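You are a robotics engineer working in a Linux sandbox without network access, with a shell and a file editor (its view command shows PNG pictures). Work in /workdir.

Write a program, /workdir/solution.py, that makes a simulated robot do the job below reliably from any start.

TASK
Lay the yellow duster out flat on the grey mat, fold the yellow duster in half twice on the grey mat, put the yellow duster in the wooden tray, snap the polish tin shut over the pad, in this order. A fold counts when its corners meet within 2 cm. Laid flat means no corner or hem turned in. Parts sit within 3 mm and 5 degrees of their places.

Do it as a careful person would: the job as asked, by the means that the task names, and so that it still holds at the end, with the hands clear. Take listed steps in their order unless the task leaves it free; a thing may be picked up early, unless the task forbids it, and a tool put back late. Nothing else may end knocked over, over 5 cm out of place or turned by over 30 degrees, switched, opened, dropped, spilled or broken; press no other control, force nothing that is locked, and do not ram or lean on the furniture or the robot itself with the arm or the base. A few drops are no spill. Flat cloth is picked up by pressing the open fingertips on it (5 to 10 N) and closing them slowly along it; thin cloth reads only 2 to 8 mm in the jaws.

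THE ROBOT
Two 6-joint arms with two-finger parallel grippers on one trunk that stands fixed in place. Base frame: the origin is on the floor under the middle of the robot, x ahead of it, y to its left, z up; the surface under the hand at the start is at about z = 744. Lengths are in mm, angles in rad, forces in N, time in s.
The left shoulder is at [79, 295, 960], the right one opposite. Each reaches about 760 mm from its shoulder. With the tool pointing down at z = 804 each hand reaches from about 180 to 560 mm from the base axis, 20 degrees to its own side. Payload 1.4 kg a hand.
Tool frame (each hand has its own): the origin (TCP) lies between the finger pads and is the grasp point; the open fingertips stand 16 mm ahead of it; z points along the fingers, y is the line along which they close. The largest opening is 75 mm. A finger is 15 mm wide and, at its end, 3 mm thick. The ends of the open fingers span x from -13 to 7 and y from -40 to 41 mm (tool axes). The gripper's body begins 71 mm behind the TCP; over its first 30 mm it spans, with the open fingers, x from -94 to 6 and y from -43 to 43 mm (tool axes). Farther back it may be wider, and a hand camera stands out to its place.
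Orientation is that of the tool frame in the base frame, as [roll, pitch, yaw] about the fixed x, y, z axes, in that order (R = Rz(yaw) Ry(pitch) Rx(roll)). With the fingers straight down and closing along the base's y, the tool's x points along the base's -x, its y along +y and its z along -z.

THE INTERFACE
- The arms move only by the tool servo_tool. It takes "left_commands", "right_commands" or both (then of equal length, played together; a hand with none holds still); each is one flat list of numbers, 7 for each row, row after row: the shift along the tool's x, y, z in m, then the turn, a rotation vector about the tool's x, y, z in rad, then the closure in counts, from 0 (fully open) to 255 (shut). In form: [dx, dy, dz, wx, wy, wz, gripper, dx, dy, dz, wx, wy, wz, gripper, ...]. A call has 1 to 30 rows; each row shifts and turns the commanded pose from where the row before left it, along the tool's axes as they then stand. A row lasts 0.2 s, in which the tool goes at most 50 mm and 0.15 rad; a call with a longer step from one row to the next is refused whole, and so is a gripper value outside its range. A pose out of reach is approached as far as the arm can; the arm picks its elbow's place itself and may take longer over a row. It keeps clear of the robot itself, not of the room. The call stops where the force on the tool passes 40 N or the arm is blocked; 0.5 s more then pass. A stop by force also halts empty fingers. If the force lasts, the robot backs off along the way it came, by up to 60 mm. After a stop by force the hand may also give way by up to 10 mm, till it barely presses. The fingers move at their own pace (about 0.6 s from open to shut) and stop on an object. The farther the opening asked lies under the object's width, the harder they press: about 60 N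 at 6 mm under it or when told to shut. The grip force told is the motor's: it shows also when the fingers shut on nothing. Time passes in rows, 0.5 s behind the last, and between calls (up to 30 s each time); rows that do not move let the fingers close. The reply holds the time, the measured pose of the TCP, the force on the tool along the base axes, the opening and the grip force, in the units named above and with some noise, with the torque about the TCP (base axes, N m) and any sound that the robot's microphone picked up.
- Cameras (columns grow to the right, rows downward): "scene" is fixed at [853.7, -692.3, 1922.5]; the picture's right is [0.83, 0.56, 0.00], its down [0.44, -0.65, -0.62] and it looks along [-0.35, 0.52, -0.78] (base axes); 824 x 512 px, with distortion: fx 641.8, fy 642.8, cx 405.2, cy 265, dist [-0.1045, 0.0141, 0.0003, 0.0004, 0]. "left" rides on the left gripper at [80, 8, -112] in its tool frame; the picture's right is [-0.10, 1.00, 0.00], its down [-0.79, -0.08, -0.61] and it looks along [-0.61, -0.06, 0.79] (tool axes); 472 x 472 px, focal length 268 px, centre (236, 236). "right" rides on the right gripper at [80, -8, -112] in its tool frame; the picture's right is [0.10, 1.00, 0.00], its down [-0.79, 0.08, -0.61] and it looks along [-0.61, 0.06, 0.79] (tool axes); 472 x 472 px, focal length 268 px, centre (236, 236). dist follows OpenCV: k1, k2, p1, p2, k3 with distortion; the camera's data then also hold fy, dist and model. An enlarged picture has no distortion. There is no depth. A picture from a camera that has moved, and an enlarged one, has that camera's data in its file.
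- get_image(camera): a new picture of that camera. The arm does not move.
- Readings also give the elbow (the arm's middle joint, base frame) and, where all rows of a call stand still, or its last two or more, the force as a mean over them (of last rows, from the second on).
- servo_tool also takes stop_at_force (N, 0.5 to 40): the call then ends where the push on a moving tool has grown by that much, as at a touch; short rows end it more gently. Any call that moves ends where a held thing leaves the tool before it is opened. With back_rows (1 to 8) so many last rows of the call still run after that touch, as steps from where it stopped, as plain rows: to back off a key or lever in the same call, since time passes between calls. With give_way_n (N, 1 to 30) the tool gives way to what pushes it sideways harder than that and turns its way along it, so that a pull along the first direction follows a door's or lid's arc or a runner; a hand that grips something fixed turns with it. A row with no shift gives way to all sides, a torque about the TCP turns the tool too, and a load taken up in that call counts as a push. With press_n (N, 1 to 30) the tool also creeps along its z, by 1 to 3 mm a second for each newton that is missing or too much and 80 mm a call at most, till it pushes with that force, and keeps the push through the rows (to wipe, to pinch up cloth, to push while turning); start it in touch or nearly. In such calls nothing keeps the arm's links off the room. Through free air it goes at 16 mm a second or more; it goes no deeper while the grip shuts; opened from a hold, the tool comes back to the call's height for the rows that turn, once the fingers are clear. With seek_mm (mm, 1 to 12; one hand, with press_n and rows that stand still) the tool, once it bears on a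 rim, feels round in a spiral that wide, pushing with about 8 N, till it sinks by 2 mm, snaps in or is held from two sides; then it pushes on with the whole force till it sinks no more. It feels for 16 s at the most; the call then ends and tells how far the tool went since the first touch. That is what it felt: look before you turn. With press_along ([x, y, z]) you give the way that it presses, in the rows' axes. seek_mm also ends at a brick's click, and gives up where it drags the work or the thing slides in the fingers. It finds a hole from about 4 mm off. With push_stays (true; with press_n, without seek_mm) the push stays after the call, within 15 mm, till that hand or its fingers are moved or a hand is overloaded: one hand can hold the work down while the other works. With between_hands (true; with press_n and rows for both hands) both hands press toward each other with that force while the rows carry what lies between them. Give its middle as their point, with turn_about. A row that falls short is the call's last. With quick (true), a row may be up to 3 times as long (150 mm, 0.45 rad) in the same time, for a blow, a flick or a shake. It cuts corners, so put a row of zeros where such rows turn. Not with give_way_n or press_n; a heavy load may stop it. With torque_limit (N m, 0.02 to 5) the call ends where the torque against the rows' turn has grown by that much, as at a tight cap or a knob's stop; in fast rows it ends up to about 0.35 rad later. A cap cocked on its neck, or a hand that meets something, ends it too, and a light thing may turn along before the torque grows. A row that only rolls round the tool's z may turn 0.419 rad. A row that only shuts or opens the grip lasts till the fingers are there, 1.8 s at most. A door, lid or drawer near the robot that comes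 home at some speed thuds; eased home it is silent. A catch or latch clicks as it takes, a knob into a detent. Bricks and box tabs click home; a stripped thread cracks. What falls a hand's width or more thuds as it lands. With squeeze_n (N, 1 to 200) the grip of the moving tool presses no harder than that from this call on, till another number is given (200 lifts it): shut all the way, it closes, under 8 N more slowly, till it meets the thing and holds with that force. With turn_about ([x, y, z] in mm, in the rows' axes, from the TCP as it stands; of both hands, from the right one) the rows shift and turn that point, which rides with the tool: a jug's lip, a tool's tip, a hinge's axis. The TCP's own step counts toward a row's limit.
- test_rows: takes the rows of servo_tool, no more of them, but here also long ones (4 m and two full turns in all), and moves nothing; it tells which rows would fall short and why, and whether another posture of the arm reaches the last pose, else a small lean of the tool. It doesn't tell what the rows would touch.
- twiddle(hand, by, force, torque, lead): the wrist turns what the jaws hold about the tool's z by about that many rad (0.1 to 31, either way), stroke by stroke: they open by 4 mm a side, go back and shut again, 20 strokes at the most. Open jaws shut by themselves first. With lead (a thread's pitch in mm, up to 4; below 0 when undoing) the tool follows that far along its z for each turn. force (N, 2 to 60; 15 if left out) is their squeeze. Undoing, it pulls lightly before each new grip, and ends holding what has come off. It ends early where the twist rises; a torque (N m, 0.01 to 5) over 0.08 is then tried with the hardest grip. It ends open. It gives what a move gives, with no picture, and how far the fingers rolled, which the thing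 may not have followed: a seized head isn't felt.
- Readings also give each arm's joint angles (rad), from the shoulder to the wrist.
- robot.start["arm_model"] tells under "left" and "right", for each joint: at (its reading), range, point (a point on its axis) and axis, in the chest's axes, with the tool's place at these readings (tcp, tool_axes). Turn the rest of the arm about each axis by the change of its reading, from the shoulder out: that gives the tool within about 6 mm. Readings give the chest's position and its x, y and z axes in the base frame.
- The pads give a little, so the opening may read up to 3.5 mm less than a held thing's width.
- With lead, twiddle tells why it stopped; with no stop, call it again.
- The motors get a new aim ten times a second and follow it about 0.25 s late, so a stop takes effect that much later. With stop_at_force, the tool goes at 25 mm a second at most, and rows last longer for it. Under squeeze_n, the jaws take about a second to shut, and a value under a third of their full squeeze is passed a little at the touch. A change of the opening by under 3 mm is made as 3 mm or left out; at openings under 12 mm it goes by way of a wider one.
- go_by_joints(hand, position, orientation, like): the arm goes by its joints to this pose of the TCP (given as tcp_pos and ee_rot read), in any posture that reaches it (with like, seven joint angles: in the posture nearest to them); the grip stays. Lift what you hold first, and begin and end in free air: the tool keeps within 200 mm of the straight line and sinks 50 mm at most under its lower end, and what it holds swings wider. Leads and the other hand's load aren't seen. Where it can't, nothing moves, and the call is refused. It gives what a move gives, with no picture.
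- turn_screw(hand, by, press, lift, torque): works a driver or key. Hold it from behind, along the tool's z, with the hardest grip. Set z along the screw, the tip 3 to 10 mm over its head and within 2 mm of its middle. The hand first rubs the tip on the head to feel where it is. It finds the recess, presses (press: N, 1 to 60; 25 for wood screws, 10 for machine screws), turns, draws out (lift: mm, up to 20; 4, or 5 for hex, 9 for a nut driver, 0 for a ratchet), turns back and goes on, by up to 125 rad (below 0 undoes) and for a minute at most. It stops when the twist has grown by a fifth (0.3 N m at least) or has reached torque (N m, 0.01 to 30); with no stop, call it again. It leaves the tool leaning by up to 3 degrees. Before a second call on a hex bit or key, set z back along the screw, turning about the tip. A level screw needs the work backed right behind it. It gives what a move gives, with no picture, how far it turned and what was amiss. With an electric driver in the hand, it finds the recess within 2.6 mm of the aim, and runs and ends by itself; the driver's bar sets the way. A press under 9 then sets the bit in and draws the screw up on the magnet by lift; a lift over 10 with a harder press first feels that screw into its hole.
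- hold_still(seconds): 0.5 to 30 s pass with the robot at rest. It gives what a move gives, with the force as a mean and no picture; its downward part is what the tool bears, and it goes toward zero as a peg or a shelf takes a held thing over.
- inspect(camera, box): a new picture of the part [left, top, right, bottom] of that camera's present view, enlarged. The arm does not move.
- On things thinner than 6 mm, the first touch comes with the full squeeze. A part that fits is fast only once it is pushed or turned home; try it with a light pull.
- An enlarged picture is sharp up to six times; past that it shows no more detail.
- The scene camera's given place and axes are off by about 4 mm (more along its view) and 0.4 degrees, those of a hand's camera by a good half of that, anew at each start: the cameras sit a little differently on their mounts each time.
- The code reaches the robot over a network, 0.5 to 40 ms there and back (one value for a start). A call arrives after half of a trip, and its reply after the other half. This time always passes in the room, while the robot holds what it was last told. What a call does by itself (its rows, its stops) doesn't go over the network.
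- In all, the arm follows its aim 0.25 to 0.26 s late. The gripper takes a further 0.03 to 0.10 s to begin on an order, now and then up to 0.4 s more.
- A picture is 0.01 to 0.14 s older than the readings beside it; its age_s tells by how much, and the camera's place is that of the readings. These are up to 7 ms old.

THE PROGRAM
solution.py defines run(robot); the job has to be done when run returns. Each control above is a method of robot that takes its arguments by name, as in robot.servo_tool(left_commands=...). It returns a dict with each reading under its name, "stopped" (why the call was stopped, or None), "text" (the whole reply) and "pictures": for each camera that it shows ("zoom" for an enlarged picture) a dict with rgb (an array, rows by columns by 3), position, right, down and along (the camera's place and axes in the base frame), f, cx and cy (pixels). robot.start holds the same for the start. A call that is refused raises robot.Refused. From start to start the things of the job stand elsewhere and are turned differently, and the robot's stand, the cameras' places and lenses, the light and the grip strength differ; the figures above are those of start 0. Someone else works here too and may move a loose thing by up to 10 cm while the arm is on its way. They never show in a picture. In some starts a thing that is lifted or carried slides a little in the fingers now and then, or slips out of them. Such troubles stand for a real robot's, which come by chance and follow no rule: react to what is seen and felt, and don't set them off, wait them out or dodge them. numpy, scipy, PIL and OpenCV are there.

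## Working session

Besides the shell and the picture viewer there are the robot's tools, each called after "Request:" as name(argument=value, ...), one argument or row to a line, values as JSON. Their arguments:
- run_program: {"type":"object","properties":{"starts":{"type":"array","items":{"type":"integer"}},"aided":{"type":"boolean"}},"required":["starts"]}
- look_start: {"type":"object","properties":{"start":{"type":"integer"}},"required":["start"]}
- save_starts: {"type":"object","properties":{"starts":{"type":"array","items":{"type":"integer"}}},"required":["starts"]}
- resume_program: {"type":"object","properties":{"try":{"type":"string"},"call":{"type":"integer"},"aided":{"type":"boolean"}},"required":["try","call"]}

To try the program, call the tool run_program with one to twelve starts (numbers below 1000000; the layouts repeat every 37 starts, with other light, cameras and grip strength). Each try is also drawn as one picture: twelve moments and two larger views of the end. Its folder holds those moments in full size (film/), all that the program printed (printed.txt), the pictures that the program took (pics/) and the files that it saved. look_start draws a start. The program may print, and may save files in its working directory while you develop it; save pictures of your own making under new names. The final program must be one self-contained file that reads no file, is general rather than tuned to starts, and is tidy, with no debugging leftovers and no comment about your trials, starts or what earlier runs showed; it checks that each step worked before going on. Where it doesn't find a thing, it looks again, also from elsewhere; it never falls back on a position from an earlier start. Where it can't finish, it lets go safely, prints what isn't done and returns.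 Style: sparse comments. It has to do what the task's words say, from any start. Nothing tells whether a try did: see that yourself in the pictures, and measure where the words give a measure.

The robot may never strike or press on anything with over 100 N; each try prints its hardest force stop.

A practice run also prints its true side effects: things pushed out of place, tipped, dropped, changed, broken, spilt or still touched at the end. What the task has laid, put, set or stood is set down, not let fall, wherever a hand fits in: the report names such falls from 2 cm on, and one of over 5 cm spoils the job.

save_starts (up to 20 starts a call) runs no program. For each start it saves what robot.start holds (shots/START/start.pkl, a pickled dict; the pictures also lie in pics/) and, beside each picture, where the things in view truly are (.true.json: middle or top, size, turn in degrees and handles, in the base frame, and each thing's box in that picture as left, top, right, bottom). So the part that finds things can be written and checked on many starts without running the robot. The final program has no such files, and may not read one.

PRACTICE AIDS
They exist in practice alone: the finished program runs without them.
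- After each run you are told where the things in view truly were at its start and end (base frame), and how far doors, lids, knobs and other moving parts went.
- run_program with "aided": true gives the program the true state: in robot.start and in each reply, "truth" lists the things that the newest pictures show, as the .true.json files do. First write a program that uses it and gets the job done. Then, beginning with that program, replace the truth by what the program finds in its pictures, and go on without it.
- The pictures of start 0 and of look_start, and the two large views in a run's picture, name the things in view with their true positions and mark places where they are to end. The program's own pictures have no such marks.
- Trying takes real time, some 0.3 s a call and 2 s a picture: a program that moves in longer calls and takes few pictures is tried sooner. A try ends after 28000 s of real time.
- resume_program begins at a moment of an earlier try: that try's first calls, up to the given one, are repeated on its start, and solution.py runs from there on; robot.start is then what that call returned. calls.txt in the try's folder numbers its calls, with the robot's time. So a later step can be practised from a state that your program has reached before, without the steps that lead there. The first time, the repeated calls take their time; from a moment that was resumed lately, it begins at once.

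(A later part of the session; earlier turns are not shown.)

```bash
cd /workdir; cat src/50_hands.py src/60_duster.py
```

```text
# ---------------------------------------------------------------- pinching and carrying cloth

class Pinch:
    """Where the inner fingertip bears, the way to the outer one and the gap between them.

    The inner fingertip stays in its place as they close, unless the pinch is even.
    """

    def __init__(self, inner, out, gap, even=False):
        self.out, self.gap = out, gap
        self.centre = inner + out * gap / 2
        self.slide = 0 if even else gap / 2


def tip_pinch(tip, other=None):
    """A corner is pinched along the hem that leads to the other point; any other tip across the rim."""
    if other is None or tip.quality < 0.55:
        return Pinch(tip.point + 48 * tip.inward, -tip.inward, 44)
    sign = 1 if across(tip.inward) @ (other - tip.point) > 0 else -1
    along, side = (toward(heading(tip.inward) + way * sign * tip.angle / 2) for way in (1, -1))
    return Pinch(tip.point + 8 * side + 32 * along, -along, 40)


def crease_pinch(rectangle, edge, inset, out):
    """A pinch astride the middle of an edge; its outer fingertip lies toward out."""
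    middle, along = rectangle.middle(edge)
    out = along * np.sign(along @ out)
    return Pinch(middle + inset * across(along) - 18 * out, out, 36, even=True)


class Hands:
    """The two hands at work on cloth."""

    def __init__(self, bench):
        self.bench, self.rig = bench, bench.rig
        self.outer = {}

    def pose_for(self, hand, pinch, near=None, play=0.45):
        """A pose with both fingertips on the mat, or None."""
        rig, tip = self.rig, at(pinch.centre, MAT_Z)
        square = heading(pinch.out) + np.pi / 2
        near = bearing(hand, tip) / 2 if near is None else near

        def cost(flip, swing, tilt):
            return 1.5 * abs(swing) + abs(tilt - 0.1) + 0.5 * abs(wrap(square + flip + swing - near))

        options = itertools.product((0, np.pi), np.linspace(-play, play, 7), np.arange(-0.5, 0.66, 0.05))
        for flip, swing, tilt in sorted(options, key=lambda option: cost(*option)):
            R = tool(square + flip + swing, tilt)
            if rig.reaches(hand, tip, R) and rig.reaches(hand, tip + 60 * UP, R, 0.02) and self.bench.clears(tip, R):
                return tip + at(toward(square + flip + swing), 0) * np.clip(40 * tilt, -4, 4), R
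        return None

    def hover(self, poses):
        self.rig.go({hand: [(tip + 130 * UP, R, OPEN), (tip + 70 * UP, R, OPEN)] for hand, (tip, R) in poses.items()},
                    rest=1)

    def holds(self, hand):
        return self.rig.grip[hand] > 250 and self.rig.gap(hand) > 0.4

    def level(self, hand, gap):
        """Rocks the hand until both fingertips bear alike."""
        rig, last = self.rig, 0
        for _ in range(5):
            R = rig.pose(hand)[1]
            uneven = 1000 * rig.torque(hand) @ R[:, 0] / max(rig.force(hand)[2], 6) / (gap / 2 + 3)
            if abs(uneven) < 0.5:
                return
            crossed = last * uneven < 0
            self.bench.press(hand, (None, R @ turn([np.sign(uneven) * (0.011 if crossed else 0.022), 0, 0]), None), rows=2)
            if crossed:
                return
            last = uneven

    def nip(self, hand, pinch, pose):
        """Presses the open fingertips on the cloth and closes them along it."""
        rig = self.rig
        tip, R = pose
        for height in (30, 5):
            rig.move({hand: (tip + height * UP, R, closure(pinch.gap))}, step=30)
        self.bench.touch(hand)
        self.level(hand, pinch.gap)
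        closing = rig.pose(hand)[1][:, 1]
        self.outer[hand] = np.sign(closing[:2] @ pinch.out)
        err = rig.tip(hand) - tip #dev
        self.bench.press(hand, (rig.tip(hand) - at(closing, 0) * self.outer[hand] * pinch.slide, None, SHUT), rows=7)
        if rig.grip[hand] < SHUT or rig.gap(hand) > 4:
            rig.move({hand: (None, None, SHUT)})
        note('NIP', hand, '=>', rig.gap(hand), 'at', tip[:2], 'err', err, 'att', attitude(hand, tip, R) * 57.3)
        return self.holds(hand)

    def lift(self, hands, height):
        self.rig.go({hand: (at(self.rig.tip(hand), MAT_Z + height), None, None) for hand in hands})
        self.confirm(hands)

    def confirm(self, hands):
        if not all(map(self.holds, hands)):
            raise Setback('the duster slipped out of the fingers')

    def stretch(self, most, step=20):
        """Draws the right hand away from the left one until the cloth is taut; tells their distance."""
        rig = self.rig
        for _ in range(24):
            self.confirm(HANDS)
            span = rig.tip(RIGHT) - rig.tip(LEFT)
            pull = (rig.force(LEFT) - rig.force(RIGHT)) @ unit(span) / 2
            if pull > 3 or norm(span) > most:
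                break
            rig.move({RIGHT: (rig.tip(RIGHT) + (step if pull < 1.3 else step / 2) * unit(span), None, None)})
        note('stretch', norm(span), float(pull))
        return norm(span) - 2 * max(pull - 1, 0)

    def carry(self, stance, stops, **options):
        """Takes the hands through (x, y, height) in the work frame; stance holds each one's (offset, R)."""
        work = self.bench.work
        self.rig.go({hand: [(at(work.world(vec(x, y) + offset), MAT_Z + height), R, None) for x, y, height in stops]
                     for hand, (offset, R) in stance.items()}, **options)
        self.confirm(stance)

    def set_down(self, hands, gap=40, shift=20):
        """Lets go on the table; the outer fingertip gives way to the cloth."""
        rig = self.rig
        rig.move({hand: STAY for hand in hands}, rows=4, press_n=4)
        outward = {hand: at(rig.pose(hand)[1][:, 1], 0) * self.outer[hand] for hand in hands}
        rig.move({hand: (rig.tip(hand) + shift * outward[hand], None, closure(gap)) for hand in hands}, rows=6, press_n=4)
        note('opened', *[rig.tip(h) for h in hands])
        rig.move({hand: (rig.tip(hand) - 90 * rig.pose(hand)[1][:, 2], None, None) for hand in hands})

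    def give_back(self):
        """Lowers whatever cloth is still held onto the mat, and lets go."""
        rig = self.rig
        holding = [hand for hand in HANDS if self.holds(hand)]
        for hand in set(HANDS) - set(holding):
            rig.move({hand: (None, None, closure(max(rig.gap(hand), 30)))})
            self.bench.park([hand])
        if holding:
            middle = np.mean([rig.tip(hand) for hand in holding], axis=0)
            place = at(self.bench.mat.world(np.clip(self.bench.mat.local(middle), -100, 100)), middle[2])
            place[0] = np.clip(place[0], 380, 520)
            if middle[2] < MAT_Z + 25:
                place = middle
            over = {hand: rig.tip(hand) + place - middle for hand in holding}
            rig.move({hand: [(tip, None, None), (at(tip, MAT_Z + 10), None, None)] for hand, tip in over.items()})
            rig.move({hand: (None, None, closure(40)) for hand in holding}, rows=3)
            rig.move({hand: (rig.tip(hand) + 100 * UP, None, None) for hand in holding})


# ---------------------------------------------------------------- the duster

NEAR_EDGE, RIGHT_EDGE, FAR_EDGE, LEFT_EDGE = range(4)
TRAY_SIDE, TRAY_INSIDE, TRAY_RIM = 240.0, 226.0, 770.0


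class Duster:
    """Spreading, folding and stowing the duster. Places are in the work frame, which is square with the mat."""

    def __init__(self, bench):
        self.bench, self.rig, self.hands = bench, bench.rig, Hands(bench)
        self.mat_x, self.mat_y = bench.work.local(bench.mat.origin)
        self.near = self.mat_x - MAT_HALF[0]
        self.front = np.clip(305, self.near + 14, self.near + 120)
        self.chance = np.random.default_rng(0)

    def look(self, hands, scene=True):
        views = [self.bench.scene_view()] * scene + [self.rig.look(hand) for hand in hands]
        result = Outline(self.bench.mat, views)
        show(self.bench, result)
        return result

    def survey(self, scene=True, x=170, y=55):
        spots = {hand: self.bench.work.world((self.front + x, self.mat_y + y + side)) for hand, side in zip(HANDS, (110, -110))}
        self.rig.go({hand: self.bench.overlook(hand, spot) for hand, spot in spots.items()}, rest=1)
        return self.look(HANDS, scene)

    def approach(self, poses, outline):
        """Hovers over the poses and makes sure that the duster still lies as it did."""
        self.hands.hover(poses)
        close = self.look(poses)
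        if close.strayed(outline) > 12:
            raise Setback('the duster has been moved')
        return close

    def stance(self, span):
        """The hands side by side, each turned as the line between them is."""
        rig, work = self.rig, self.bench.work
        turned = wrap(work.yaw + np.pi / 2 - heading(rig.tip(LEFT) - rig.tip(RIGHT)))
        return {hand: (vec(0, side * span / 2), tool(np.clip(attitude(hand, *rig.pose(hand))[2] + turned, *limits)))
                for hand, side, limits in ((LEFT, 1, (-1.7, 1.0)), (RIGHT, -1, (-1.6, 1.7)))}

    # spreading

    def spread(self, rounds):
        """Hangs the duster from two tips and trails it over the mat, to and fro, until it lies flat."""
        held_hem, in_a_row = None, 0
        for count in range(rounds):
            outline = self.survey()
            shape = Rectangle(outline, self.bench.work)
            if outline.area > 0.85 * SIDE ** 2:
                outline = Outline(self.bench.mat, outline.views[1:])
                shape = Rectangle(outline, self.bench.work)
            note('SURVEY', count, 'lengths', shape.lengths, 'dent', float(shape.dent), 'area', float(outline.area / SIDE ** 2), 'yaw', shape.yaw * 57.3)
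            if shape.dent < 8 and shape.misfit(SIDE, SIDE) < 10 and self.bench.on_mat(shape.corners, -4):
                return outline
            tips = [tip for tip in outline.tips() if self.bench.on_mat(tip.point + 15 * tip.inward, (8, 15))]
            if held_hem is not None and not (in_a_row == 1 and shape.dent > 8):
                for tip in tips:
                    if abs(self.bench.work.local(tip.point)[0] - held_hem) < 70:
                        tip.quality *= 0.6
            try:
                pair = self.choose_pair(tips, 0.04 * max(count - 4, 0))
                held_hem, in_full = self.trail(pair, outline) if pair else self.fetch(outline, tips)
                in_a_row = in_a_row + 1 if in_full else 0
            except Setback as setback:
                note('SETBACK', setback)
                self.hands.give_back()
                held_hem, in_a_row = None, 0
        raise Setback('the duster does not lie flat')

    def choose_pair(self, tips, whim):
        """The two tips that most likely are neighbouring corners and that the hands can take together."""
        def merit(pair):
            left, right = pair
            line = left.point - right.point
            return (left.quality + right.quality + left.link(right) + right.link(left) + 0.5 * min(norm(line) / 340, 1)
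                    + 0.1 * unit(line)[1] + self.chance.normal(0, whim))

        def uncrossed(left, right):
            ahead, aside = left.point - right.point
            return np.hypot(ahead, aside) > 170 and aside > (60 if ahead < 0 else -0.15 * ahead)

        pairs = [pair for pair in itertools.permutations(tips, 2) if uncrossed(*pair)]
        for left, right in sorted(pairs, key=merit, reverse=True)[:30]:
            for others in ((right.point, left.point), (None, None)):
                choice = dict(zip(HANDS, zip((left, right), others)))
                poses = {hand: self.hands.pose_for(hand, tip_pinch(*aim)) for hand, aim in choice.items()}
                if all(poses.values()) and clearance(poses) > 35:
                    note('pair', left.point, right.point, 'q', float(left.quality), float(right.quality), 'links', float(left.link(right)), float(right.link(left)), 'clear', float(clearance(poses)), others[0] is not None)
                    return choice
        return None

    def take_tips(self, choice, outline):
        """Pinches each hand's (tip, other point) where a close look shows it."""
        rig, hands = self.rig, self.hands
        poses = {hand: hands.pose_for(hand, tip_pinch(*aim)) for hand, aim in choice.items()}
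        close = self.approach(poses, outline)
        for hand, (tip, other) in choice.items():
            for attempt in range(3):
                seen = min(close.tips() + [tip], key=lambda found: norm(found.point - tip.point) + 30 * (found is tip))
                seen.quality = tip.quality
                pinch = tip_pinch(seen, other if attempt < 2 else None)
                pose = hands.pose_for(hand, pinch, attitude(hand, *rig.pose(hand))[2]) or poses[hand]
                if hands.nip(hand, pinch, pose):
                    break
                rig.move({hand: [(rig.tip(hand) + 20 * UP, None, None), (pose[0] + 70 * UP, None, OPEN)]}, rest=1)
                close = self.look([hand])
            else:
                raise Setback('the fingers do not catch the duster')
        hands.lift(choice, 70)

    def trail(self, choice, outline):
        """Lays the duster so that it trails on the side it left the fingers; tells where the held hem lies."""
        rig, hands, front = self.rig, self.hands, self.front
        left, right = (tip for tip, _ in choice.values())
        beyond = (outline.centre - left.point) @ across(right.point - left.point) > 0
        corners = min(left.quality, right.quality) > 0.62 and left.link(right) + right.link(left) > 0.8
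        self.take_tips(choice, outline)
        span = norm(rig.tip(LEFT) - rig.tip(RIGHT))
        stance = self.stance(span - 5)
        hands.carry(stance, [(500, self.mat_y + min(55, 225 - span / 2), 380)])
        span = hands.stretch(450)
        snap(self, 'taut')
        stance = {hand: (unit(offset) * span / 2, R) for hand, (offset, R) in stance.items()}
        y = self.mat_y + min(55, 222 - span / 2)
        in_full = beyond and corners and span < 375
        fling = variant('fling', (True, False)) if in_full else None #dev
        note('LAY', 'full' if in_full else 'toward' if beyond else 'away', fling)
        if in_full and fling:
            hands.carry(stance, [(500, y, 405)], rest=2)
            hands.carry(stance, [(x, y, h) for x, h in ((590, 410), (675, 410), (715, 395), (680, 320), (590, 220), (500, 150))], quick=True)
            stops = [(front + 50, 40), (front + 22, 12), (front + 8, 6)]
        elif in_full:
            stops = [(725, 385), (695, 335), (540, 215), (front + 50, 50), (front + 22, 14), (front + 8, 6)]
        elif beyond:
            stops = [(700, 390), (670, 335), (500, 205), (305, 120), (max(front, 330) + 25, 10)]
        else:
            stops = [(320, 390), (345, 340), (500, 220), (645, 145), (575, 10)]
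        hands.carry(stance, [(x, y, height) for x, height in stops], step=40)
        hands.set_down(HANDS)
        return stops[-1][0], in_full

    def fetch(self, outline, tips):
        """Draws the duster to where both hands can get at it."""
        rig, hands = self.rig, self.hands
        shift = self.bench.work.world((max(self.front, 330) + 130, self.mat_y + 40)) - outline.centre
        way = unit(shift) if norm(shift) > 40 else -self.bench.work.y
        aims = [(hand, tip) for tip in tips or outline.tips() for hand in HANDS if hands.pose_for(hand, tip_pinch(tip))]
        if not aims:
            raise Setback('the duster is out of reach')
        hand, tip = max(aims, key=lambda aim: aim[1].point @ way + 60 * ((aim[0] == RIGHT) == (way[1] < 0)))
        note('FETCH', hand, tip.point, shift)
        self.bench.park(set(HANDS) - {hand})
        self.take_tips({hand: (tip, None)}, outline)
        end = self.bench.mat.local(rig.tip(hand)[:2] + shift + 80 * way)
        end = self.bench.mat.world(np.clip(end, -190, 190))
        end[0] = np.clip(end[0], 340, 580)
        rig.go({hand: [(at(end, MAT_Z + height), None, None) for height in (70, 10)]})
        hands.set_down([hand])
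        return None, False

    # folding

    def fold_once(self, outline):
        """Lifts the duster by the middles of its sides and trails both halves away from the crease."""
        rig, hands, work = self.rig, self.hands, self.bench.work
        flat = Rectangle(outline, work)
        pinches = {LEFT: crease_pinch(flat, LEFT_EDGE, 11, -work.x), RIGHT: crease_pinch(flat, RIGHT_EDGE, 11, -work.x)}
        poses = {hand: hands.pose_for(hand, pinch, play=0.4) for hand, pinch in pinches.items()}
        if not all(poses.values()):
            raise Setback("the duster's sides are out of reach")
        self.approach(poses, outline)
        for hand in HANDS:
            hands.nip(hand, pinches[hand], poses[hand])
        hands.lift(HANDS, 70)
        y = np.clip(-150, self.mat_y - 15, self.mat_y + 55)
        span = norm(rig.tip(LEFT) - rig.tip(RIGHT))
        stance = {hand: (offset, tool(work.yaw + np.pi / 2 * np.sign(wrap(attitude(hand, *poses[hand])[2] - work.yaw))))
                  for hand, (offset, _) in self.stance(span).items()}
        hands.lift(HANDS, 205)
        span = hands.stretch(span + 25, 10)
        snap(self, 'half')
        stance = {hand: (unit(offset) * span / 2, R) for hand, (offset, R) in stance.items()}
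        crease = max(self.near + 12, 345)
        stops = [(645, 205), (620, 160), (560, 135), (crease + 70, 40), (crease + 35, 14), (crease + 16, 6)]
        hands.carry(stance, [(x, y, height) for x, height in stops], step=36)
        hands.set_down(HANDS, 36, 16)
        outline = self.survey(False, crease + 85 - self.front, y - self.mat_y)
        strip = Rectangle(outline, work)
        note('STRIP', 'lengths', strip.lengths, 'dent', float(strip.dent), 'flat was', flat.lengths, measure())
        if strip.dent > 14 or abs(strip.lengths - [flat.width, flat.depth / 2] * 2).max() > 14:
            fault('the first fold is not neat')
        return outline

    def fold_twice(self, outline):
        """Lifts the strip by the middles of its long edges and trails both halves to the right of the crease."""
        rig, hands, work = self.rig, self.hands, self.bench.work
        strip = Rectangle(outline, work)
        near, far = crease_pinch(strip, NEAR_EDGE, 10, work.y), crease_pinch(strip, FAR_EDGE, variant('inset', (16, 24)), work.y)
        left = at(near.centre + 4 * toward(strip.yaw), MAT_Z), tool(strip.yaw, 0.52)
        right = at(far.centre, MAT_Z), self.rig.leaned(RIGHT, at(far.centre, MAT_Z), tool(strip.yaw + 0.25))
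        self.bench.park([RIGHT])
        self.approach({LEFT: left}, outline)
        hands.nip(LEFT, near, left)
        hands.confirm([LEFT])
        aside = turn(at(toward(strip.yaw), 0) * -0.42) @ left[1]
        rig.move({LEFT: (rig.tip(LEFT) + 12 * UP, aside, None)})
        rig.go({RIGHT: [(right[0] + [0, -120, 130], right[1], OPEN), (right[0] + [0, -30, 50], right[1], closure(far.gap))]})
        hands.nip(RIGHT, far, right)
        snap(self, 'far', RIGHT)
        hands.lift(HANDS, 70)
        hands.lift(HANDS, 215)
        snap(self, 'quarter')
        span = norm((rig.tip(RIGHT) - rig.tip(LEFT))[:2]) + 3
        square = turn([0, 0, work.yaw - strip.yaw])
        stance = {LEFT: (vec(0, 0), square @ aside), RIGHT: (vec(span, 0), square @ right[1])}
        x, y = work.local(near.centre)[0], np.clip(-40, self.mat_y + 30, self.mat_y + 200)
        stops = [(-240, 215), (-220, 168), (-170, 140), (-55, 40), (-20, 14), (0, 6)]
        hands.carry(stance, [(x, y + side, height) for side, height in stops], step=36)
        hands.set_down(HANDS, 36, 16)
        self.bench.park([RIGHT])
        rig.go({LEFT: self.bench.overlook(LEFT, work.world((x + 75, y - 70)), 340)}, rest=1)
        outline = self.look([LEFT], False)
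        pack = Rectangle(outline, work)
        note('PACK', 'lengths', pack.lengths, 'dent', float(pack.dent), 'strip was', strip.lengths, measure())
        if pack.dent > 16 or abs(pack.lengths - [strip.width / 2, strip.depth] * 2).max() > 16:
            fault('the second fold is not neat')
        return outline

    # stowing

    def find_tray(self):
        bench, rig = self.bench, self.rig
        for spot in ((0, 400), (-60, 330), (40, 470)):
            rig.go({LEFT: bench.overlook(LEFT, bench.mat.world(spot), 440)}, rest=1)
            tray = self.tray_in([rig.look(LEFT), bench.scene_view()])
            if tray:
                return tray
        raise Setback('the wooden tray is not in sight')

    def tray_in(self, views):
        """The tray's frame, or None."""
        try:
            outline = Outline(Frame(self.bench.mat.world((0, 300)), self.bench.mat.yaw), views, View.wooden, TRAY_RIM - 3, 3)
        except Setback:
            return None
        shape = Rectangle(outline, self.bench.work)
        note('TRAY', shape.centre, shape.lengths, float(shape.dent), true('wooden tray'))
        return Frame(shape.centre, shape.yaw) if shape.misfit(TRAY_SIDE, TRAY_SIDE) < 25 else None

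    def stow(self, outline):
        """Takes the folded duster by its crease and trails it over the tray's rim."""
        rig, hands, bench = self.rig, self.hands, self.bench
        pack = Rectangle(outline, bench.work)
        tray = self.find_tray()
        middle, along = pack.middle(LEFT_EDGE)
        pinch = Pinch(middle + 32 * across(along), -across(along), 44)
        pose = hands.pose_for(LEFT, pinch)
        if not pose:
            raise Setback('the folded duster is out of reach')
        self.approach({LEFT: pose}, outline)
        hands.nip(LEFT, pinch, pose)
        how = variant('stow', ('low', 'mid', 'hang')) #dev
        hands.lift([LEFT], 50)
        snap(self, how)
        tray = self.tray_in([bench.scene_view()]) or tray
        stops = {'low': [(-165, 55), (-120, 75), (55, 75), (72, 10)], 'mid': [(-165, 110), (-120, 120), (35, 110), (62, 50), (72, 10)],
                 'hang': [(-165, 215), (-100, 215), (-75, 165), (20, 90), (58, 40), (72, 10)]}[how]
        rig.go({LEFT: [(at(tray.world((0, y)), MAT_Z + height), tool(tray.yaw), None) for y, height in stops]}, step=30)
        hands.confirm([LEFT])
        hands.set_down([LEFT], 30, 6)
        rig.go({LEFT: bench.overlook(LEFT, tray.origin, 380)}, rest=1)
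        outline = self.look([LEFT], False)
        tray = self.tray_in(outline.views) or tray
        pack = Rectangle(outline, tray)
        note('STOWED', 'lengths', pack.lengths, 'dent', float(pack.dent), 'reach', tray.local(outline.rim).min(0), tray.local(outline.rim).max(0), measure())
```

```bash
cd /workdir; cat src/70_tin.py src/80_run.py; cat dev/build.sh dev/debug.py dev/x13.py dev/plan.py dev/x12.py dev/x9.py; cat dev/seq.py dev/pk.sh dev/mt.py
```

```text
# ---------------------------------------------------------------- the polish tin

class Round:
    """An upright round thing; its colour shows on its top and as far as the skirt reaches down from it."""

    def __init__(self, name, radius, height, colour, skirt=0):
        self.name, self.radius, self.height, self.colour, self.skirt = name, radius, height, colour, skirt

    def match(self, view, guess, top, reach, cell, band):
        """The place within reach of the guess where the thing's outline shows best, and how well (at most 1)."""
        eye = view.position
        shrink = (eye[2] - top) / (eye[2] - top + self.skirt)
        foot = (eye[:2] - guess) * (1 - shrink)
        small = Grid(Frame((0, 0), 0), cell * np.ceil((self.radius + norm(foot) + band) / cell), cell)
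        beyond = np.min([np.linalg.norm(small.points - share * foot, axis=2) - self.radius * (1 + share * (shrink - 1))
                         for share in np.linspace(0, 1, 7)], axis=0)
        kernel = (np.clip(-beyond / cell, -0.5, 0.5) * (abs(beyond) < band)).astype(np.float32)
        kernel /= 2 * np.where(kernel > 0, kernel[kernel > 0].sum(), -kernel[kernel < 0].sum())
        grid = Grid(Frame(guess, 0), reach + small.ticks[-1], cell)
        signs = np.where(view.hidden & ~self.colour(view), 0, 2.0 * self.colour(view) - 1)
        score = cv2.matchTemplate(np.nan_to_num(view.sample(signs, grid.level(top))), kernel, cv2.TM_CCORR)
        _, best, _, cells = cv2.minMaxLoc(score)
        return grid.place(np.add(cells, len(kernel) // 2)), best

    def locate(self, view, guess, foot=TABLE_Z, reach=120):
        """The thing's centre, or None."""
        top = foot + self.height
        centre, _ = self.match(view, guess, top, reach, 2, 14)
        centre, _ = self.match(view, centre, top, 10, 1, 8)
        centre, score = self.match(view, centre, top, 4, 0.25, 5)
        note('  locate', self.name, centre, float(score))
        return centre if score > 0.5 else None


PAD = Round('pad', 18.3, 17, View.cream, 4)
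HELD_PAD = Round('pad', 17.5, 17, lambda view: view.cream(-0.35), 15)
LID = Round('lid', 27.8, 13, View.crimson, 13)
TIN = Round('tin', 24.6, 46, View.yellow)
FILLED_TIN = Round('tin', 24.6, 46, View.inside_tin)
POLISH_LEVEL, SHUT_LEVEL = 26, 35


class Tin:
    """Putting the pad into the tin and the lid on it, with the left hand."""

    def __init__(self, bench):
        self.bench, self.rig = bench, bench.rig
        self.sag = 0.0

    def find(self, *things):
        """Where these things stand on the table."""
        bench, rig = self.bench, self.rig
        places = {}
        for spot, height in (((-170, 410), 420), ((-90, 520), 380), ((-150, 250), 380), ((60, 450), 440), ((0, 100), 440)):
            rig.go({LEFT: bench.overlook(LEFT, bench.mat.world(spot), height)}, rest=1)
            view = rig.look(LEFT)
            keep(self, 'over', view)
            for thing in things:
                if places.get(thing) is None:
                    places[thing] = thing.locate(view, bench.mat.world(spot), reach=260)
            if all(places[thing] is not None for thing in things):
                return [places[thing] for thing in things]
        raise Setback(f'the {next(thing.name for thing in things if places[thing] is None)} is not in sight')

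    def orientation(self, place, goal):
        """A hold that suits both places and leaves the fingers the most room beside the first."""
        rig = self.rig
        view = rig.look(LEFT)
        taken = ~(view.green() | view.grey())

        def crowding(azimuth):
            spots = [at(place + toward(azimuth) * ahead + across(toward(azimuth)) * side, TABLE_Z + 15)
                     for ahead in (-12, 0, 12) for side in (-60, -50, -42, 42, 50, 60)]
            return np.nanmean(np.r_[view.sample(taken, np.array([spots]))[0], 0])

        def cost(option):
            azimuth, tilt = option
            return 4 * crowding(azimuth) + 4 * tilt + 0.4 * abs(azimuth - bearing(LEFT, place))

        for azimuth, tilt in sorted(itertools.product(np.arange(-1.9, 1.9, 0.1), np.arange(0, 0.5, 0.1)), key=cost):
            R = tool(azimuth, tilt)
            if all(rig.reaches(LEFT, at(point, z), R) for point in (place, goal) for z in (TABLE_Z, TABLE_Z + 120)):
                return R
        raise Setback('the tin or its parts are out of reach')

    def close_look(self, thing, place, R, foot=TABLE_Z):
        """Hovers beside the thing until it is seen to stay where it is."""
        rig = self.rig
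        for _ in range(4):
            over = at(place, foot + thing.height + 62) - 45 * R[:, 0]
            rig.go({LEFT: (at(over, max(over[2], TABLE_Z + 85)), R, None)}, rest=1)
            view = rig.look(LEFT)
            keep(self, thing.name, view)
            before, place = place, thing.locate(view, place, foot)
            if place is None:
                break
            if norm(place - before) < 15:
                return place, view
        raise Setback(f'the {thing.name} is not where it was')

    def pick(self, thing, place, R, opening, rise, squeeze):
        """Takes a thing from the table; tells how far its foot lies under the fingertips."""
        rig = self.rig
        rig.move({LEFT: (None, None, closure(opening))})
        place, _ = self.close_look(thing, place, R)
        rig.go({LEFT: [(at(place, TABLE_Z + 60), R, None), (at(place, TABLE_Z + 22), R, None)]}, step=30)
        rig.settle({LEFT: (at(place, TABLE_Z + 6), R, None)}, 1)
        table = self.bench.touch(LEFT)
        note('touch', thing.name, rig.tip(LEFT), rig.force(LEFT), place)
        if table > TABLE_Z + 10:
            raise Setback(f'the fingers do not get round the {thing.name}')
        self.sag = table - TABLE_Z
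        rig.settle({LEFT: (at(place, table + rise), R, None)}, 1)
        rig.move({LEFT: (None, None, SHUT)}, rows=2, squeeze_n=squeeze)
        depth = rig.tip(LEFT)[2] - table
        note('held', thing.name, rig.gap(LEFT), 'depth', float(depth))
        self.confirm(thing)
        rig.go({LEFT: (at(place, TABLE_Z + 110), R, None)}, step=30)
        self.confirm(thing)
        return depth

    def confirm(self, thing):
        if not -14 < self.rig.gap(LEFT) - 2 * thing.radius < 6:
            raise Setback(f'the {thing.name} is not in the fingers')

    def centre_over(self, held, depth, tin, place, R, level):
        """Brings the held thing's foot to this level, true to the tin; tells where the tin stands."""
        rig = self.rig
        place, view = self.close_look(tin, place, R)
        self.confirm(held)
        tip = rig.tip(LEFT)
        centre = held.locate(view, tip[:2], tip[2] - depth, 24)
        offset = vec(0, 0) if centre is None else centre - tip[:2]
        note('in hand', held.name, offset, centre is not None, 'along x', float(offset @ R[:2, 0]))
        for height in (TIN.height + 16, level):
            rig.settle({LEFT: (at(place - offset, TABLE_Z + self.sag + height + depth), R, None)}, 0.8)
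        self.confirm(held)
        return place

    def put_pad(self):
        rig = self.rig
        pad, tin = self.find(PAD, FILLED_TIN)
        if norm(pad - tin) < 25:
            return tin
        R = self.orientation(pad, tin)
        depth = self.pick(PAD, pad, R, 58, 8, 10)
        tin = self.centre_over(HELD_PAD, depth, TIN, tin, R, POLISH_LEVEL + 7)
        note('pad down', rig.tip(LEFT), rig.force(LEFT), true('round pad'), true('polish tin'))
        rig.move({LEFT: (None, None, closure(42))}, rows=2)
        rig.go({LEFT: (rig.tip(LEFT) + 50 * UP, None, None)}, step=20)
        tin, view = self.close_look(FILLED_TIN, tin, R)
        pad = PAD.locate(view, tin, TABLE_Z + POLISH_LEVEL, 30)
        note('pad in', true('round pad'))
        if pad is None or norm(pad - tin) > 10:
            raise Setback('the pad does not lie in the tin')
        return tin

    def put_lid(self):
        rig = self.rig
        lid, tin = self.find(LID, FILLED_TIN)
        R = self.orientation(lid, tin)
        depth = self.pick(LID, lid, R, FULL_GAP, 3, 30)
        tin = self.centre_over(LID, depth, FILLED_TIN, tin, R, TIN.height + 5)
        self.bench.press(LEFT, rows=8, force=25, seek_mm=5)
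        note('seek', rig.tip(LEFT), true('polish tin lid'), true('polish tin'))
        rig.move({LEFT: (None, None, OPEN)})
        rig.go({LEFT: (rig.tip(LEFT) + 50 * UP, None, None)}, step=25)
        return tin, R

    def press_home(self, tin, R):
        """Presses on the lid's middle; its height tells whether it is home."""
        rig = self.rig
        lid, _ = self.close_look(LID, tin, R, TABLE_Z + SHUT_LEVEL)
        top = TABLE_Z + self.sag + SHUT_LEVEL + LID.height
        rig.go({LEFT: (at(lid, top + 40), R, closure(24))}, step=30)
        rig.settle({LEFT: (at(lid, top + 12), R, None)}, 1)
        self.bench.touch(LEFT)
        self.bench.press(LEFT, rows=8, force=30)
        proud = rig.tip(LEFT)[2] - top
        note('pressed', float(proud), rig.force(LEFT), true('polish tin lid'))
        rig.go({LEFT: (at(lid, top + 70), R, None)}, step=25)
        if abs(proud) > 6:
            raise Setback('the lid does not sit on the tin')

    def give_back(self):
        rig = self.rig
        rig.move({LEFT: (None, None, closure(min(rig.gap(LEFT) + 12, FULL_GAP)))})
        self.bench.park([LEFT])


# ---------------------------------------------------------------- the job

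def tried(times, step, recover):
    """Runs a step until it works."""
    for left in reversed(range(times)):
        try:
            return step()
        except Setback as setback:
            note('SETBACK', setback)
            recover()
            if not left:
                raise


def do_duster(bench):
    duster = Duster(bench)

    def whole():
        duster.stow(duster.fold_twice(duster.fold_once(duster.spread(ROUNDS))))

    tried(TIMES, whole, duster.hands.give_back)


def do_tin(bench):
    tin = Tin(bench)
    bench.park([RIGHT])
    tried(4, tin.put_pad, tin.give_back)
    tried(4, lambda: tin.press_home(*tin.put_lid()), tin.give_back)
    bench.park()
#!/bin/sh
cd /workdir; cat src/*.py dev/debug.py $@ > solution.py
python3 - >> solution.py <<'E'
import glob
C={}
for f in sorted(glob.glob('/workdir/runs/*/calib.txt')): C.update(eval(open(f).read()))
print('CALIB='+repr(C))
E
python3 -m py_compile solution.py
# ---- dev hooks
import time as _t, pickle as _p
np.set_printoptions(linewidth=220,suppress=True,precision=1)
_LOG=open('log.txt','w'); _S={'n':0,'truth':None,'img':0,'t0':_t.time(),'time':0}
def note(*a): print(*[round(x,2) if isinstance(x,float) else x for x in a],file=_LOG,flush=True)
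LIMIT=[700,2400]
class Watchdog(BaseException): pass
class Spy:
    def __init__(s,r): s.r=r; s.start=r.start; s.Refused=r.Refused; _S['truth']=r.start.get('truth')
    def __getattr__(s,name):
        f=getattr(s.r,name)
        def call(**k):
            if _S['n']>LIMIT[0] or _t.time()-_S['t0']>LIMIT[1]: raise Watchdog()
            t=_t.time(); r=f(**k); _S['n']+=1
            if r.get('truth'): _S['truth']=r['truth']
            if 'time_s' in r:
                _S['time']=r['time_s']
                extra=[l for l in r['text'].split('\n') if l and not l.startswith(('left_','right_','chest','time_s','left joints','right joints','taken'))]
                hs=[h for h in HANDS if h+'_commands' in k] or [k.get('hand','left')]
                note(f"  #{_S['n']} {name} t={r['time_s']} w={_t.time()-_S['t0']:.0f}",len(k.get(hs[0]+'_commands',[]))//7,{a:b for a,b in k.items() if 'commands' not in a and a!='press_along'} or '',*[f"{h[0]}{np.round(r[h+'_tcp_pos']).astype(int).tolist()} F{np.round(r[h+'_contact_force']).astype(int).tolist()} g{r[h+'_finger_gap']}" for h in hs],*extra)
            return r
        return call
def true(name):
    return next((x for x in (_S['truth'] or []) if x['name']==name and 'centre' in x),None)
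def show(bench,o,marks=(),tag=''):
    g=Grid(Frame(bench.mat.world((0,40)),bench.mat.yaw+np.pi/2),350,1.4); L=g.level(MAT_Z+2)[::-1,:][::1,::-1][:, :]
    L=g.level(MAT_Z+2)[:,::-1]
    def px(p):
        q=(g.frame.local(p)-g.ticks[0])/g.cell; return (int(round(len(g.ticks)-1-q[0])),int(round(q[1])))
    im=np.zeros(L.shape,np.float32); done=np.zeros(L.shape[:2],bool)
    for v in o.views[::-1]:
        c=np.dstack([v.sample(v.rgb[...,i],L) for i in (2,1,0)]); ok=(v.sample(~v.hidden|v.yellow(),L)>.5)&~done
        im[ok]=c[ok]; done|=ok
    im=np.ascontiguousarray(np.clip(np.nan_to_num(im)*1.3,0,255).astype(np.uint8))
    for p,s in zip(o.rim,o.sure): cv2.circle(im,px(p),0,(0,255,0) if s else (0,0,255))
    d=true('yellow duster'); _S['img']+=1; s=f"{_S['img']} #{_S['n']} t={_S['time']:.0f} A={o.area/SIDE**2:.2f}"
    if d:
        for i,c in enumerate(d['own_corners']):
            cv2.circle(im,px(c),3,(255,0,255),-1); cv2.putText(im,f'{i}:{c[2]-744:.0f}',px(c),0,.45,(255,255,255),1)
        note('VIEW',s,'corners',np.array(d['own_corners']).astype(int).tolist(),'open',d['lies_open'],'top',d['top_z']); s+=f" open={d['lies_open']}"
    else: note('VIEW',s)
    for h in HANDS: cv2.drawMarker(im,px(bench.rig.tip(h)),(255,255,0),cv2.MARKER_CROSS,10,1)
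    for m in marks: cv2.drawMarker(im,px(m),(0,0,255),cv2.MARKER_TILTED_CROSS,10,1)
    cv2.putText(im,s+' '+tag,(4,im.shape[0]-8),0,.55,(255,255,255),1)
    cv2.imwrite(f"v{_S['img']:02d}.jpg",im)
    _p.dump(dict(rim=o.rim,sure=o.sure,mask=np.packbits(o.mask),shape=o.mask.shape,mat=(bench.mat.origin,bench.mat.yaw),truth=d),open(f"o{_S['img']:02d}.pkl",'wb'))
def snap(b,name,hand=None):
    rig=b.rig; _S['img']+=1
    if hand: v=rig.look(hand)
    else:
        P=[rig.tip(h)+d for h in HANDS if b.hands.holds(h) for d in (vec(0,0,80),vec(0,0,-100))]+[at(b.bench.mat.world((x,y)),744) for x in (-200,100) for y in (220,-120)]
        v=rig.zoom_on(P)
    cv2.imwrite(f"v{_S['img']:02d}.jpg",cv2.putText(v.rgb[...,::-1].copy(),name,(4,40),0,.7,(255,255,255),1))
    d=true('yellow duster')
    if d: note('SNAP',_S['img'],name,'corners',np.array(d['own_corners']).astype(int).tolist(),'open',d['lies_open'],'top',d['top_z'],*[rig.tip(h) for h in HANDS])
def run(robot):
    import traceback
    try: main(Spy(robot))
    except (Exception,Watchdog): note(traceback.format_exc()); print(traceback.format_exc()[-600:])
def dump(views,tip,*a):
    d=true('yellow duster'); C=np.array(d['own_corners']) if d else np.zeros((0,3)); ims=[]
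    for v in views:
        im=v.rgb[...,::-1].copy()
        cv2.drawMarker(im,tuple(int(x) for x in v.project(tip)),(0,0,255),cv2.MARKER_TILTED_CROSS,12,1)
        for i,c in enumerate(C): cv2.putText(im,str(i),tuple(int(x) for x in np.clip(v.project(c),-99,9999)),0,.6,(255,0,255),2)
        ims.append(cv2.resize(im,(int(im.shape[1]*472/im.shape[0]),472)))
    _S['img']+=1; cv2.imwrite(f"v{_S['img']:02d}.jpg",np.hstack(ims))
    note('TIP',_S['img'],tip,*a,'corners',C.astype(int).tolist(),'err',C[C[:,2].argmin()]-tip if len(C) else '')
def ready(robot,cls=None):
    b=(cls or Bench)(robot); rig=b.rig; key=str(np.round(rig.scene.position,1).tolist())
    _r.seed(key+str(robot.start.get('time_s',0))+str(_t.time()))
    if key in CALIB and robot.start.get('time_s',0)>1:
        c=CALIB[key]; rig.errors={h:np.array(c[h]) for h in HANDS}; rig.scene_error=np.array(c['scene']); b.mat=Frame(*c['mat']); b.work=Frame((0,0),b.mat.yaw)
    else: b.find_mat(); b.calibrate()
    open('calib.txt','w').write(repr({key:dict({h:rig.errors[h].tolist() for h in HANDS},scene=rig.scene_error.tolist(),mat=(b.mat.origin.tolist(),b.mat.yaw),work=(b.work.origin.tolist(),b.work.yaw))}))
    return b
import random as _r
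def variant(name,options):
    v=_r.choice(options); note('VARIANT',name,v); return v
def measure():
    d=true('yellow duster')
    if not d: return ''
    C=np.array(d['own_corners']); D=np.linalg.norm(C[:,None]-C,axis=2)+1e4*np.eye(4)
    return f"TRUE {C.astype(int).tolist()} pairs {np.sort(D,1)[:,0].round()} all {D[D<1e4].max():.0f} top {d['top_z']}"
def keep(t,tag,view):
    _S['img']+=1
    _p.dump(dict(tag=tag,rgb=view.rgb,position=view.position,axes=view.axes,focal=view.focal,centre=view.centre,dist=view.dist,hidden=view.hidden,truth=_S['truth'],pose=t.rig.pose(LEFT),gap=t.rig.gap(LEFT),mat=t.bench.mat.origin),open(f"k{_S['img']:02d}.pkl",'wb'))
    cv2.imwrite(f"k{_S['img']:02d}.jpg",view.rgb[...,::-1])
def fault(s): note('FAULT',s)
def peek(rig,hand,tag,point=None,half=75):
    tip,R=rig.pose(hand); p=tip if point is None else point
    eye=vec(80,8 if hand==LEFT else -8,-112)-TIP; s=1 if hand==LEFT else -1
    ax=np.array([[-.1*s,1,0],[-.79,-.08*s,-.61],[-.61,-.06*s,.79]]); l=ax@((p-tip)@R-eye); c=236+268*l[:2]/l[2]
    c=np.clip(c,half,472-half)
    im=rig.picture(hand,[c[0]-half,c[1]-half,c[0]+half,c[1]+half])['rgb'][...,::-1].copy(); _S['img']+=1
    cv2.imwrite(f"p{hand[0]}{_S['img']:02d}.jpg",cv2.putText(im,tag,(4,70),0,1.2,(255,255,255),2))
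    note('PEEK',_S['img'],hand,tag,tip,rig.gap(hand),rig.force(hand),measure())
S={LEFT:1,RIGHT:-1}
def corner(d,h,guess):
    o=d.look([h],False); t=min(o.tips(),key=lambda t:norm(t.point-guess)); note('corner',h,t.point,float(t.blunt),float(t.angle*57.3)); return t.point
def take(d,C,mode,inner,outer,side):
    rig,hands=d.rig,d.hands
    def make(h):
        along=unit(C[RIGHT]-C[LEFT])*S[h]; back=across(unit(C[RIGHT]-C[LEFT])); yaw=heading(back)
        if mode=='hem': return Pinch(C[h]+side*back+inner*along,-along,inner-outer),tool(yaw,0.05)
        if mode=='x': return Pinch(C[h]+side*along+inner*back,-back,inner-outer),tool(yaw-S[h]*np.pi/2,0)
    hands.hover({h:(at(make(h)[0].centre,MAT_Z),make(h)[1]) for h in HANDS})
    for h in HANDS: C[h]=corner(d,h,C[h])
    P={h:make(h) for h in HANDS}
    for h in HANDS:
        p,R=P[h]; hands.nip(h,p,(at(p.centre,MAT_Z)+at(R[:,0],0)*3,R)); peek(rig,h,f'{mode} {inner} {outer}')
    return P
def drag(d,P,gap):
    rig=d.rig; out={h:at(rig.pose(h)[1][:,1],0)*d.hands.outer[h] for h in HANDS}
    rig.move({h:STAY for h in HANDS},rows=4,press_n=5)
    for h in HANDS: peek(rig,h,'landed')
    rig.move({h:(rig.tip(h)+(gap/2+4)*out[h],None,closure(gap+4)) for h in HANDS},rows=7,press_n=5)
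    for h in HANDS: peek(rig,h,'opened')
    rig.move({h:[(rig.tip(h)+[0,0,20],None,None),(rig.tip(h)+[25,0,25],None,OPEN)] for h in HANDS})
    for h in HANDS: peek(rig,h,'left',at(rig.tip(h)+[-35,S[h]*20,0],MAT_Z),55)
def hang(d,P,y,x=500):
    rig,hands=d.rig,d.hands
    hands.lift(HANDS,60); span=norm(rig.tip(LEFT)-rig.tip(RIGHT))
    hands.carry({h:(vec(0,S[h]*span/2),tool(0)) for h in HANDS},[(x,y,380)])
    span=hands.stretch(400,10)-3; snap(d,'taut')
    return {h:(vec(0,S[h]*span/2),tool(0)) for h in HANDS}
def flat(d,C):
    rig,hands=d.rig,d.hands; y=d.mat_y+45; front=d.near+25
    P=take(d,C,'hem',42,8,9); st=hang(d,P,y)
    hands.carry(st,[(500,y,405)],rest=2)
    hands.carry(st,[(x,y,h) for x,h in ((590,410),(675,410),(715,395),(680,320),(590,220),(500,150))],quick=True)
    hands.carry(st,[(x,y,h) for x,h in ((front+50,40),(front+22,12),(front+10,6))],step=40)
    drag(d,P,34)
def foldA(d,o):
    rig,hands=d.rig,d.hands; y=d.mat_y+45; sq=Rectangle(o,d.bench.work); x0=d.near+45
    P=take(d,{LEFT:sq.corners[0],RIGHT:sq.corners[1]},'hem',42,8,9); st=hang(d,P,y,400)
    hands.carry(st,[(x,y,h) for x,h in ((x0-75,380),(x0-50,335),(x0+50,270),(x0+200,190),(x0+120,125),(x0+70,75))],step=36,rest=1)
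    snap(d,'z')
    T={h:corner(d,h,vec(x0,y+S[h]*174)) for h in HANDS}
    mid=(T[LEFT]+T[RIGHT])/2; along=unit(T[LEFT]-T[RIGHT]); back=-across(along); R=tool(heading(back),0.05)
    rig.go({h:[(at(mid+along*st[h][0][1]+back*(6+dx),MAT_Z+z),R,None) for dx,z in ((30,32),(8,14),(0,9))] for h in HANDS},step=30)
    drag(d,P,34)
def check(d,tag,**k):
    o=d.survey(False,**k); sq=Rectangle(o,d.bench.work); note(tag,sq.lengths,float(sq.dent),measure()); return o
def main(robot):
    LIMIT[:]=[900,2400]
    b=ready(robot); d=Duster(b)
    flat(d,{LEFT:vec(382,58),RIGHT:vec(380,-284)})
    o=check(d,'SURVEY')
    foldA(d,o)
    o=check(d,'STRIP',x=110)
def cycle(d,C,mode,inner,outer,side,rel,xend):
    b=d.bench; rig,hands=d.rig,d.hands; S={LEFT:1,RIGHT:-1}
    def make(h):
        along,back=vec(0,-S[h]),vec(1,0)
        if mode=='hem': return Pinch(C[h]+side*back+inner*along,-along,inner-outer),tool(0,0.05)
        if mode=='x': return Pinch(C[h]+side*along+inner*back,-back,inner-outer),tool(-S[h]*np.pi/2,0)
        dg=unit(along+back); return Pinch(C[h]+inner*dg,-dg,inner-outer),tool(S[h]*np.pi/4,0)
    hands.hover({h:(at(make(h)[0].centre,MAT_Z),make(h)[1]) for h in HANDS})
    for h in HANDS:
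        o=d.look([h],False); near=o.rim[np.linalg.norm(o.rim-C[h],axis=1)<50]; C[h]=near[np.argmax(near@vec(-1,S[h]))]
    note('CYCLE',mode,inner,outer,side,rel,C,measure())
    P={h:make(h) for h in HANDS}
    for h in HANDS:
        p,R=P[h]; hands.nip(h,p,(at(p.centre,MAT_Z)+at(R[:,0],0)*3,R)); peek(rig,h,f'{mode} {inner} {outer} {rel}')
    hands.lift(HANDS,35)
    span=hands.stretch(400,10); y=(rig.tip(LEFT)[1]+rig.tip(RIGHT)[1])/2; xend=(rig.tip(LEFT)[0]+rig.tip(RIGHT)[0])/2-10
    st={h:(vec(0,S[h]*(span-4)/2),P[h][1]) for h in HANDS}
    hands.carry(st,[(xend,y,20 if rel=='drop' else 7)],step=20)
    out={h:at(P[h][0].out,0) for h in HANDS}; gap=inner-outer
    if rel in('drag','in'): rig.move({h:STAY for h in HANDS},rows=4,press_n=5)
    for h in HANDS: peek(rig,h,'landed')
    if rel=='drag': rig.move({h:(rig.tip(h)+(gap/2+6)*out[h],None,closure(gap+4)) for h in HANDS},rows=7,press_n=5)
    if rel=='in': rig.move({h:(rig.tip(h)-12*out[h],None,closure(24)) for h in HANDS},rows=5,press_n=5)
    if rel=='drop': rig.move({h:(None,None,closure(40)) for h in HANDS},rest=1)
    if rel=='slide':
        rig.move({h:(None,None,closure(5.5)) for h in HANDS})
        rig.move({h:(rig.tip(h)+35*out[h],None,None) for h in HANDS},rows=5)
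    for h in HANDS: peek(rig,h,'opened')
    rig.move({h:[(rig.tip(h)+[0,0,20],None,None),(rig.tip(h)+[25,0,25],None,OPEN)] for h in HANDS})
    for h in HANDS: C[h]=vec(xend-10,y+S[h]*170); peek(rig,h,'left',at(C[h],MAT_Z),55)
def main(robot):
    LIMIT[:]=[900,2400]
    b=ready(robot); d=Duster(b)
    C={LEFT:vec(382,58),RIGHT:vec(380,-284)}
    for i,v in enumerate(PLAN): cycle(d,C,*v,xend=385-10*i)
ROUNDS,TIMES=6,1
def main(robot):
    LIMIT[:]=[900,2400]
    b=ready(robot)
    try: do_duster(b)
    except Setback as e: note('GAVE UP',e); b.park()
    do_tin(b)
import sys,re,glob,cv2,numpy as np
# seq.py RUN H starts... : the survey views of each start in a row
run,H=sys.argv[1],int(sys.argv[2]); rows=[]
for s in sys.argv[3:]:
    d=f'runs/{run}_start{s}'; L=[l for l in open(d+'/log.txt') if not l.startswith('  #')]; ims=[]; last=None
    for i,l in enumerate(L):
        if l.startswith('VIEW'): last=int(l.split()[1])
        if l.startswith(('SURVEY','STRIP','PACK','STOWED')):
            im=cv2.resize(cv2.imread(f'{d}/v{last:02d}.jpg')[70:470,60:490],(H*43//40,H),interpolation=cv2.INTER_AREA)
            cv2.putText(im,f'{s} v{last} {l.split()[0]}',(3,14),0,.45,(255,255,255),1); ims.append(im)
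        if l.startswith(('LAY','FETCH','SETBACK')) and ims:
            cv2.putText(ims[-1],' '.join(l.split()[:3])[:26],(3,H-6-14*l.startswith('SET')),0,.42,(0,255,255),1)
    if ims: rows+=[np.hstack(ims[i:i+8]) for i in range(0,len(ims),8)]
W=max(r.shape[1] for r in rows)
cv2.imwrite('view/a.jpg',np.vstack([np.pad(r,((0,0),(0,W-r.shape[1]),(0,0))) for r in rows]))
#!/bin/sh
cd /workdir; grep -E "SURVEY|STRIP|PACK|^corner|PEEK|NIP|CYCLE|stretch|Error|Setback" runs/$1/log.txt | cut -c1-260 | sed -e 's/pairs.*//' -e 's/array//g' | python3 -c "
import sys,re
for l in sys.stdin:
    m=re.search(r'TRUE (\[.*\]\])',l)
    if m:
        C=eval(m[1]); l=l[:m.start()]
        l+=str(C if not l.startswith('PEEK') else C[1] if ' left ' in l[:14] else C[2])
    print(l.rstrip())
"
python3 dev/mt.py view/a.jpg 200 ${2:-10} runs/$1/pl*.jpg runs/$1/pr*.jpg
import sys,glob,cv2,numpy as np,os
# mt.py out H cols files...
out,H,cols=sys.argv[1],int(sys.argv[2]),int(sys.argv[3]); fs=sys.argv[4:]
ims=[]
for f in fs:
    i=cv2.imread(f); i=cv2.resize(i,(int(i.shape[1]*H/i.shape[0]),H),interpolation=cv2.INTER_AREA)
    cv2.putText(i,f.replace('runs/','').replace('start','').replace('.jpg','').replace('.png',''),(3,14),0,.45,(255,255,255),1); ims.append(i)
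rows=[np.hstack(ims[i:i+cols]) for i in range(0,len(ims),cols)]
W=max(r.shape[1] for r in rows)
cv2.imwrite(out,np.vstack([np.pad(r,((0,0),(0,W-r.shape[1]),(0,0))) for r in rows]))
```

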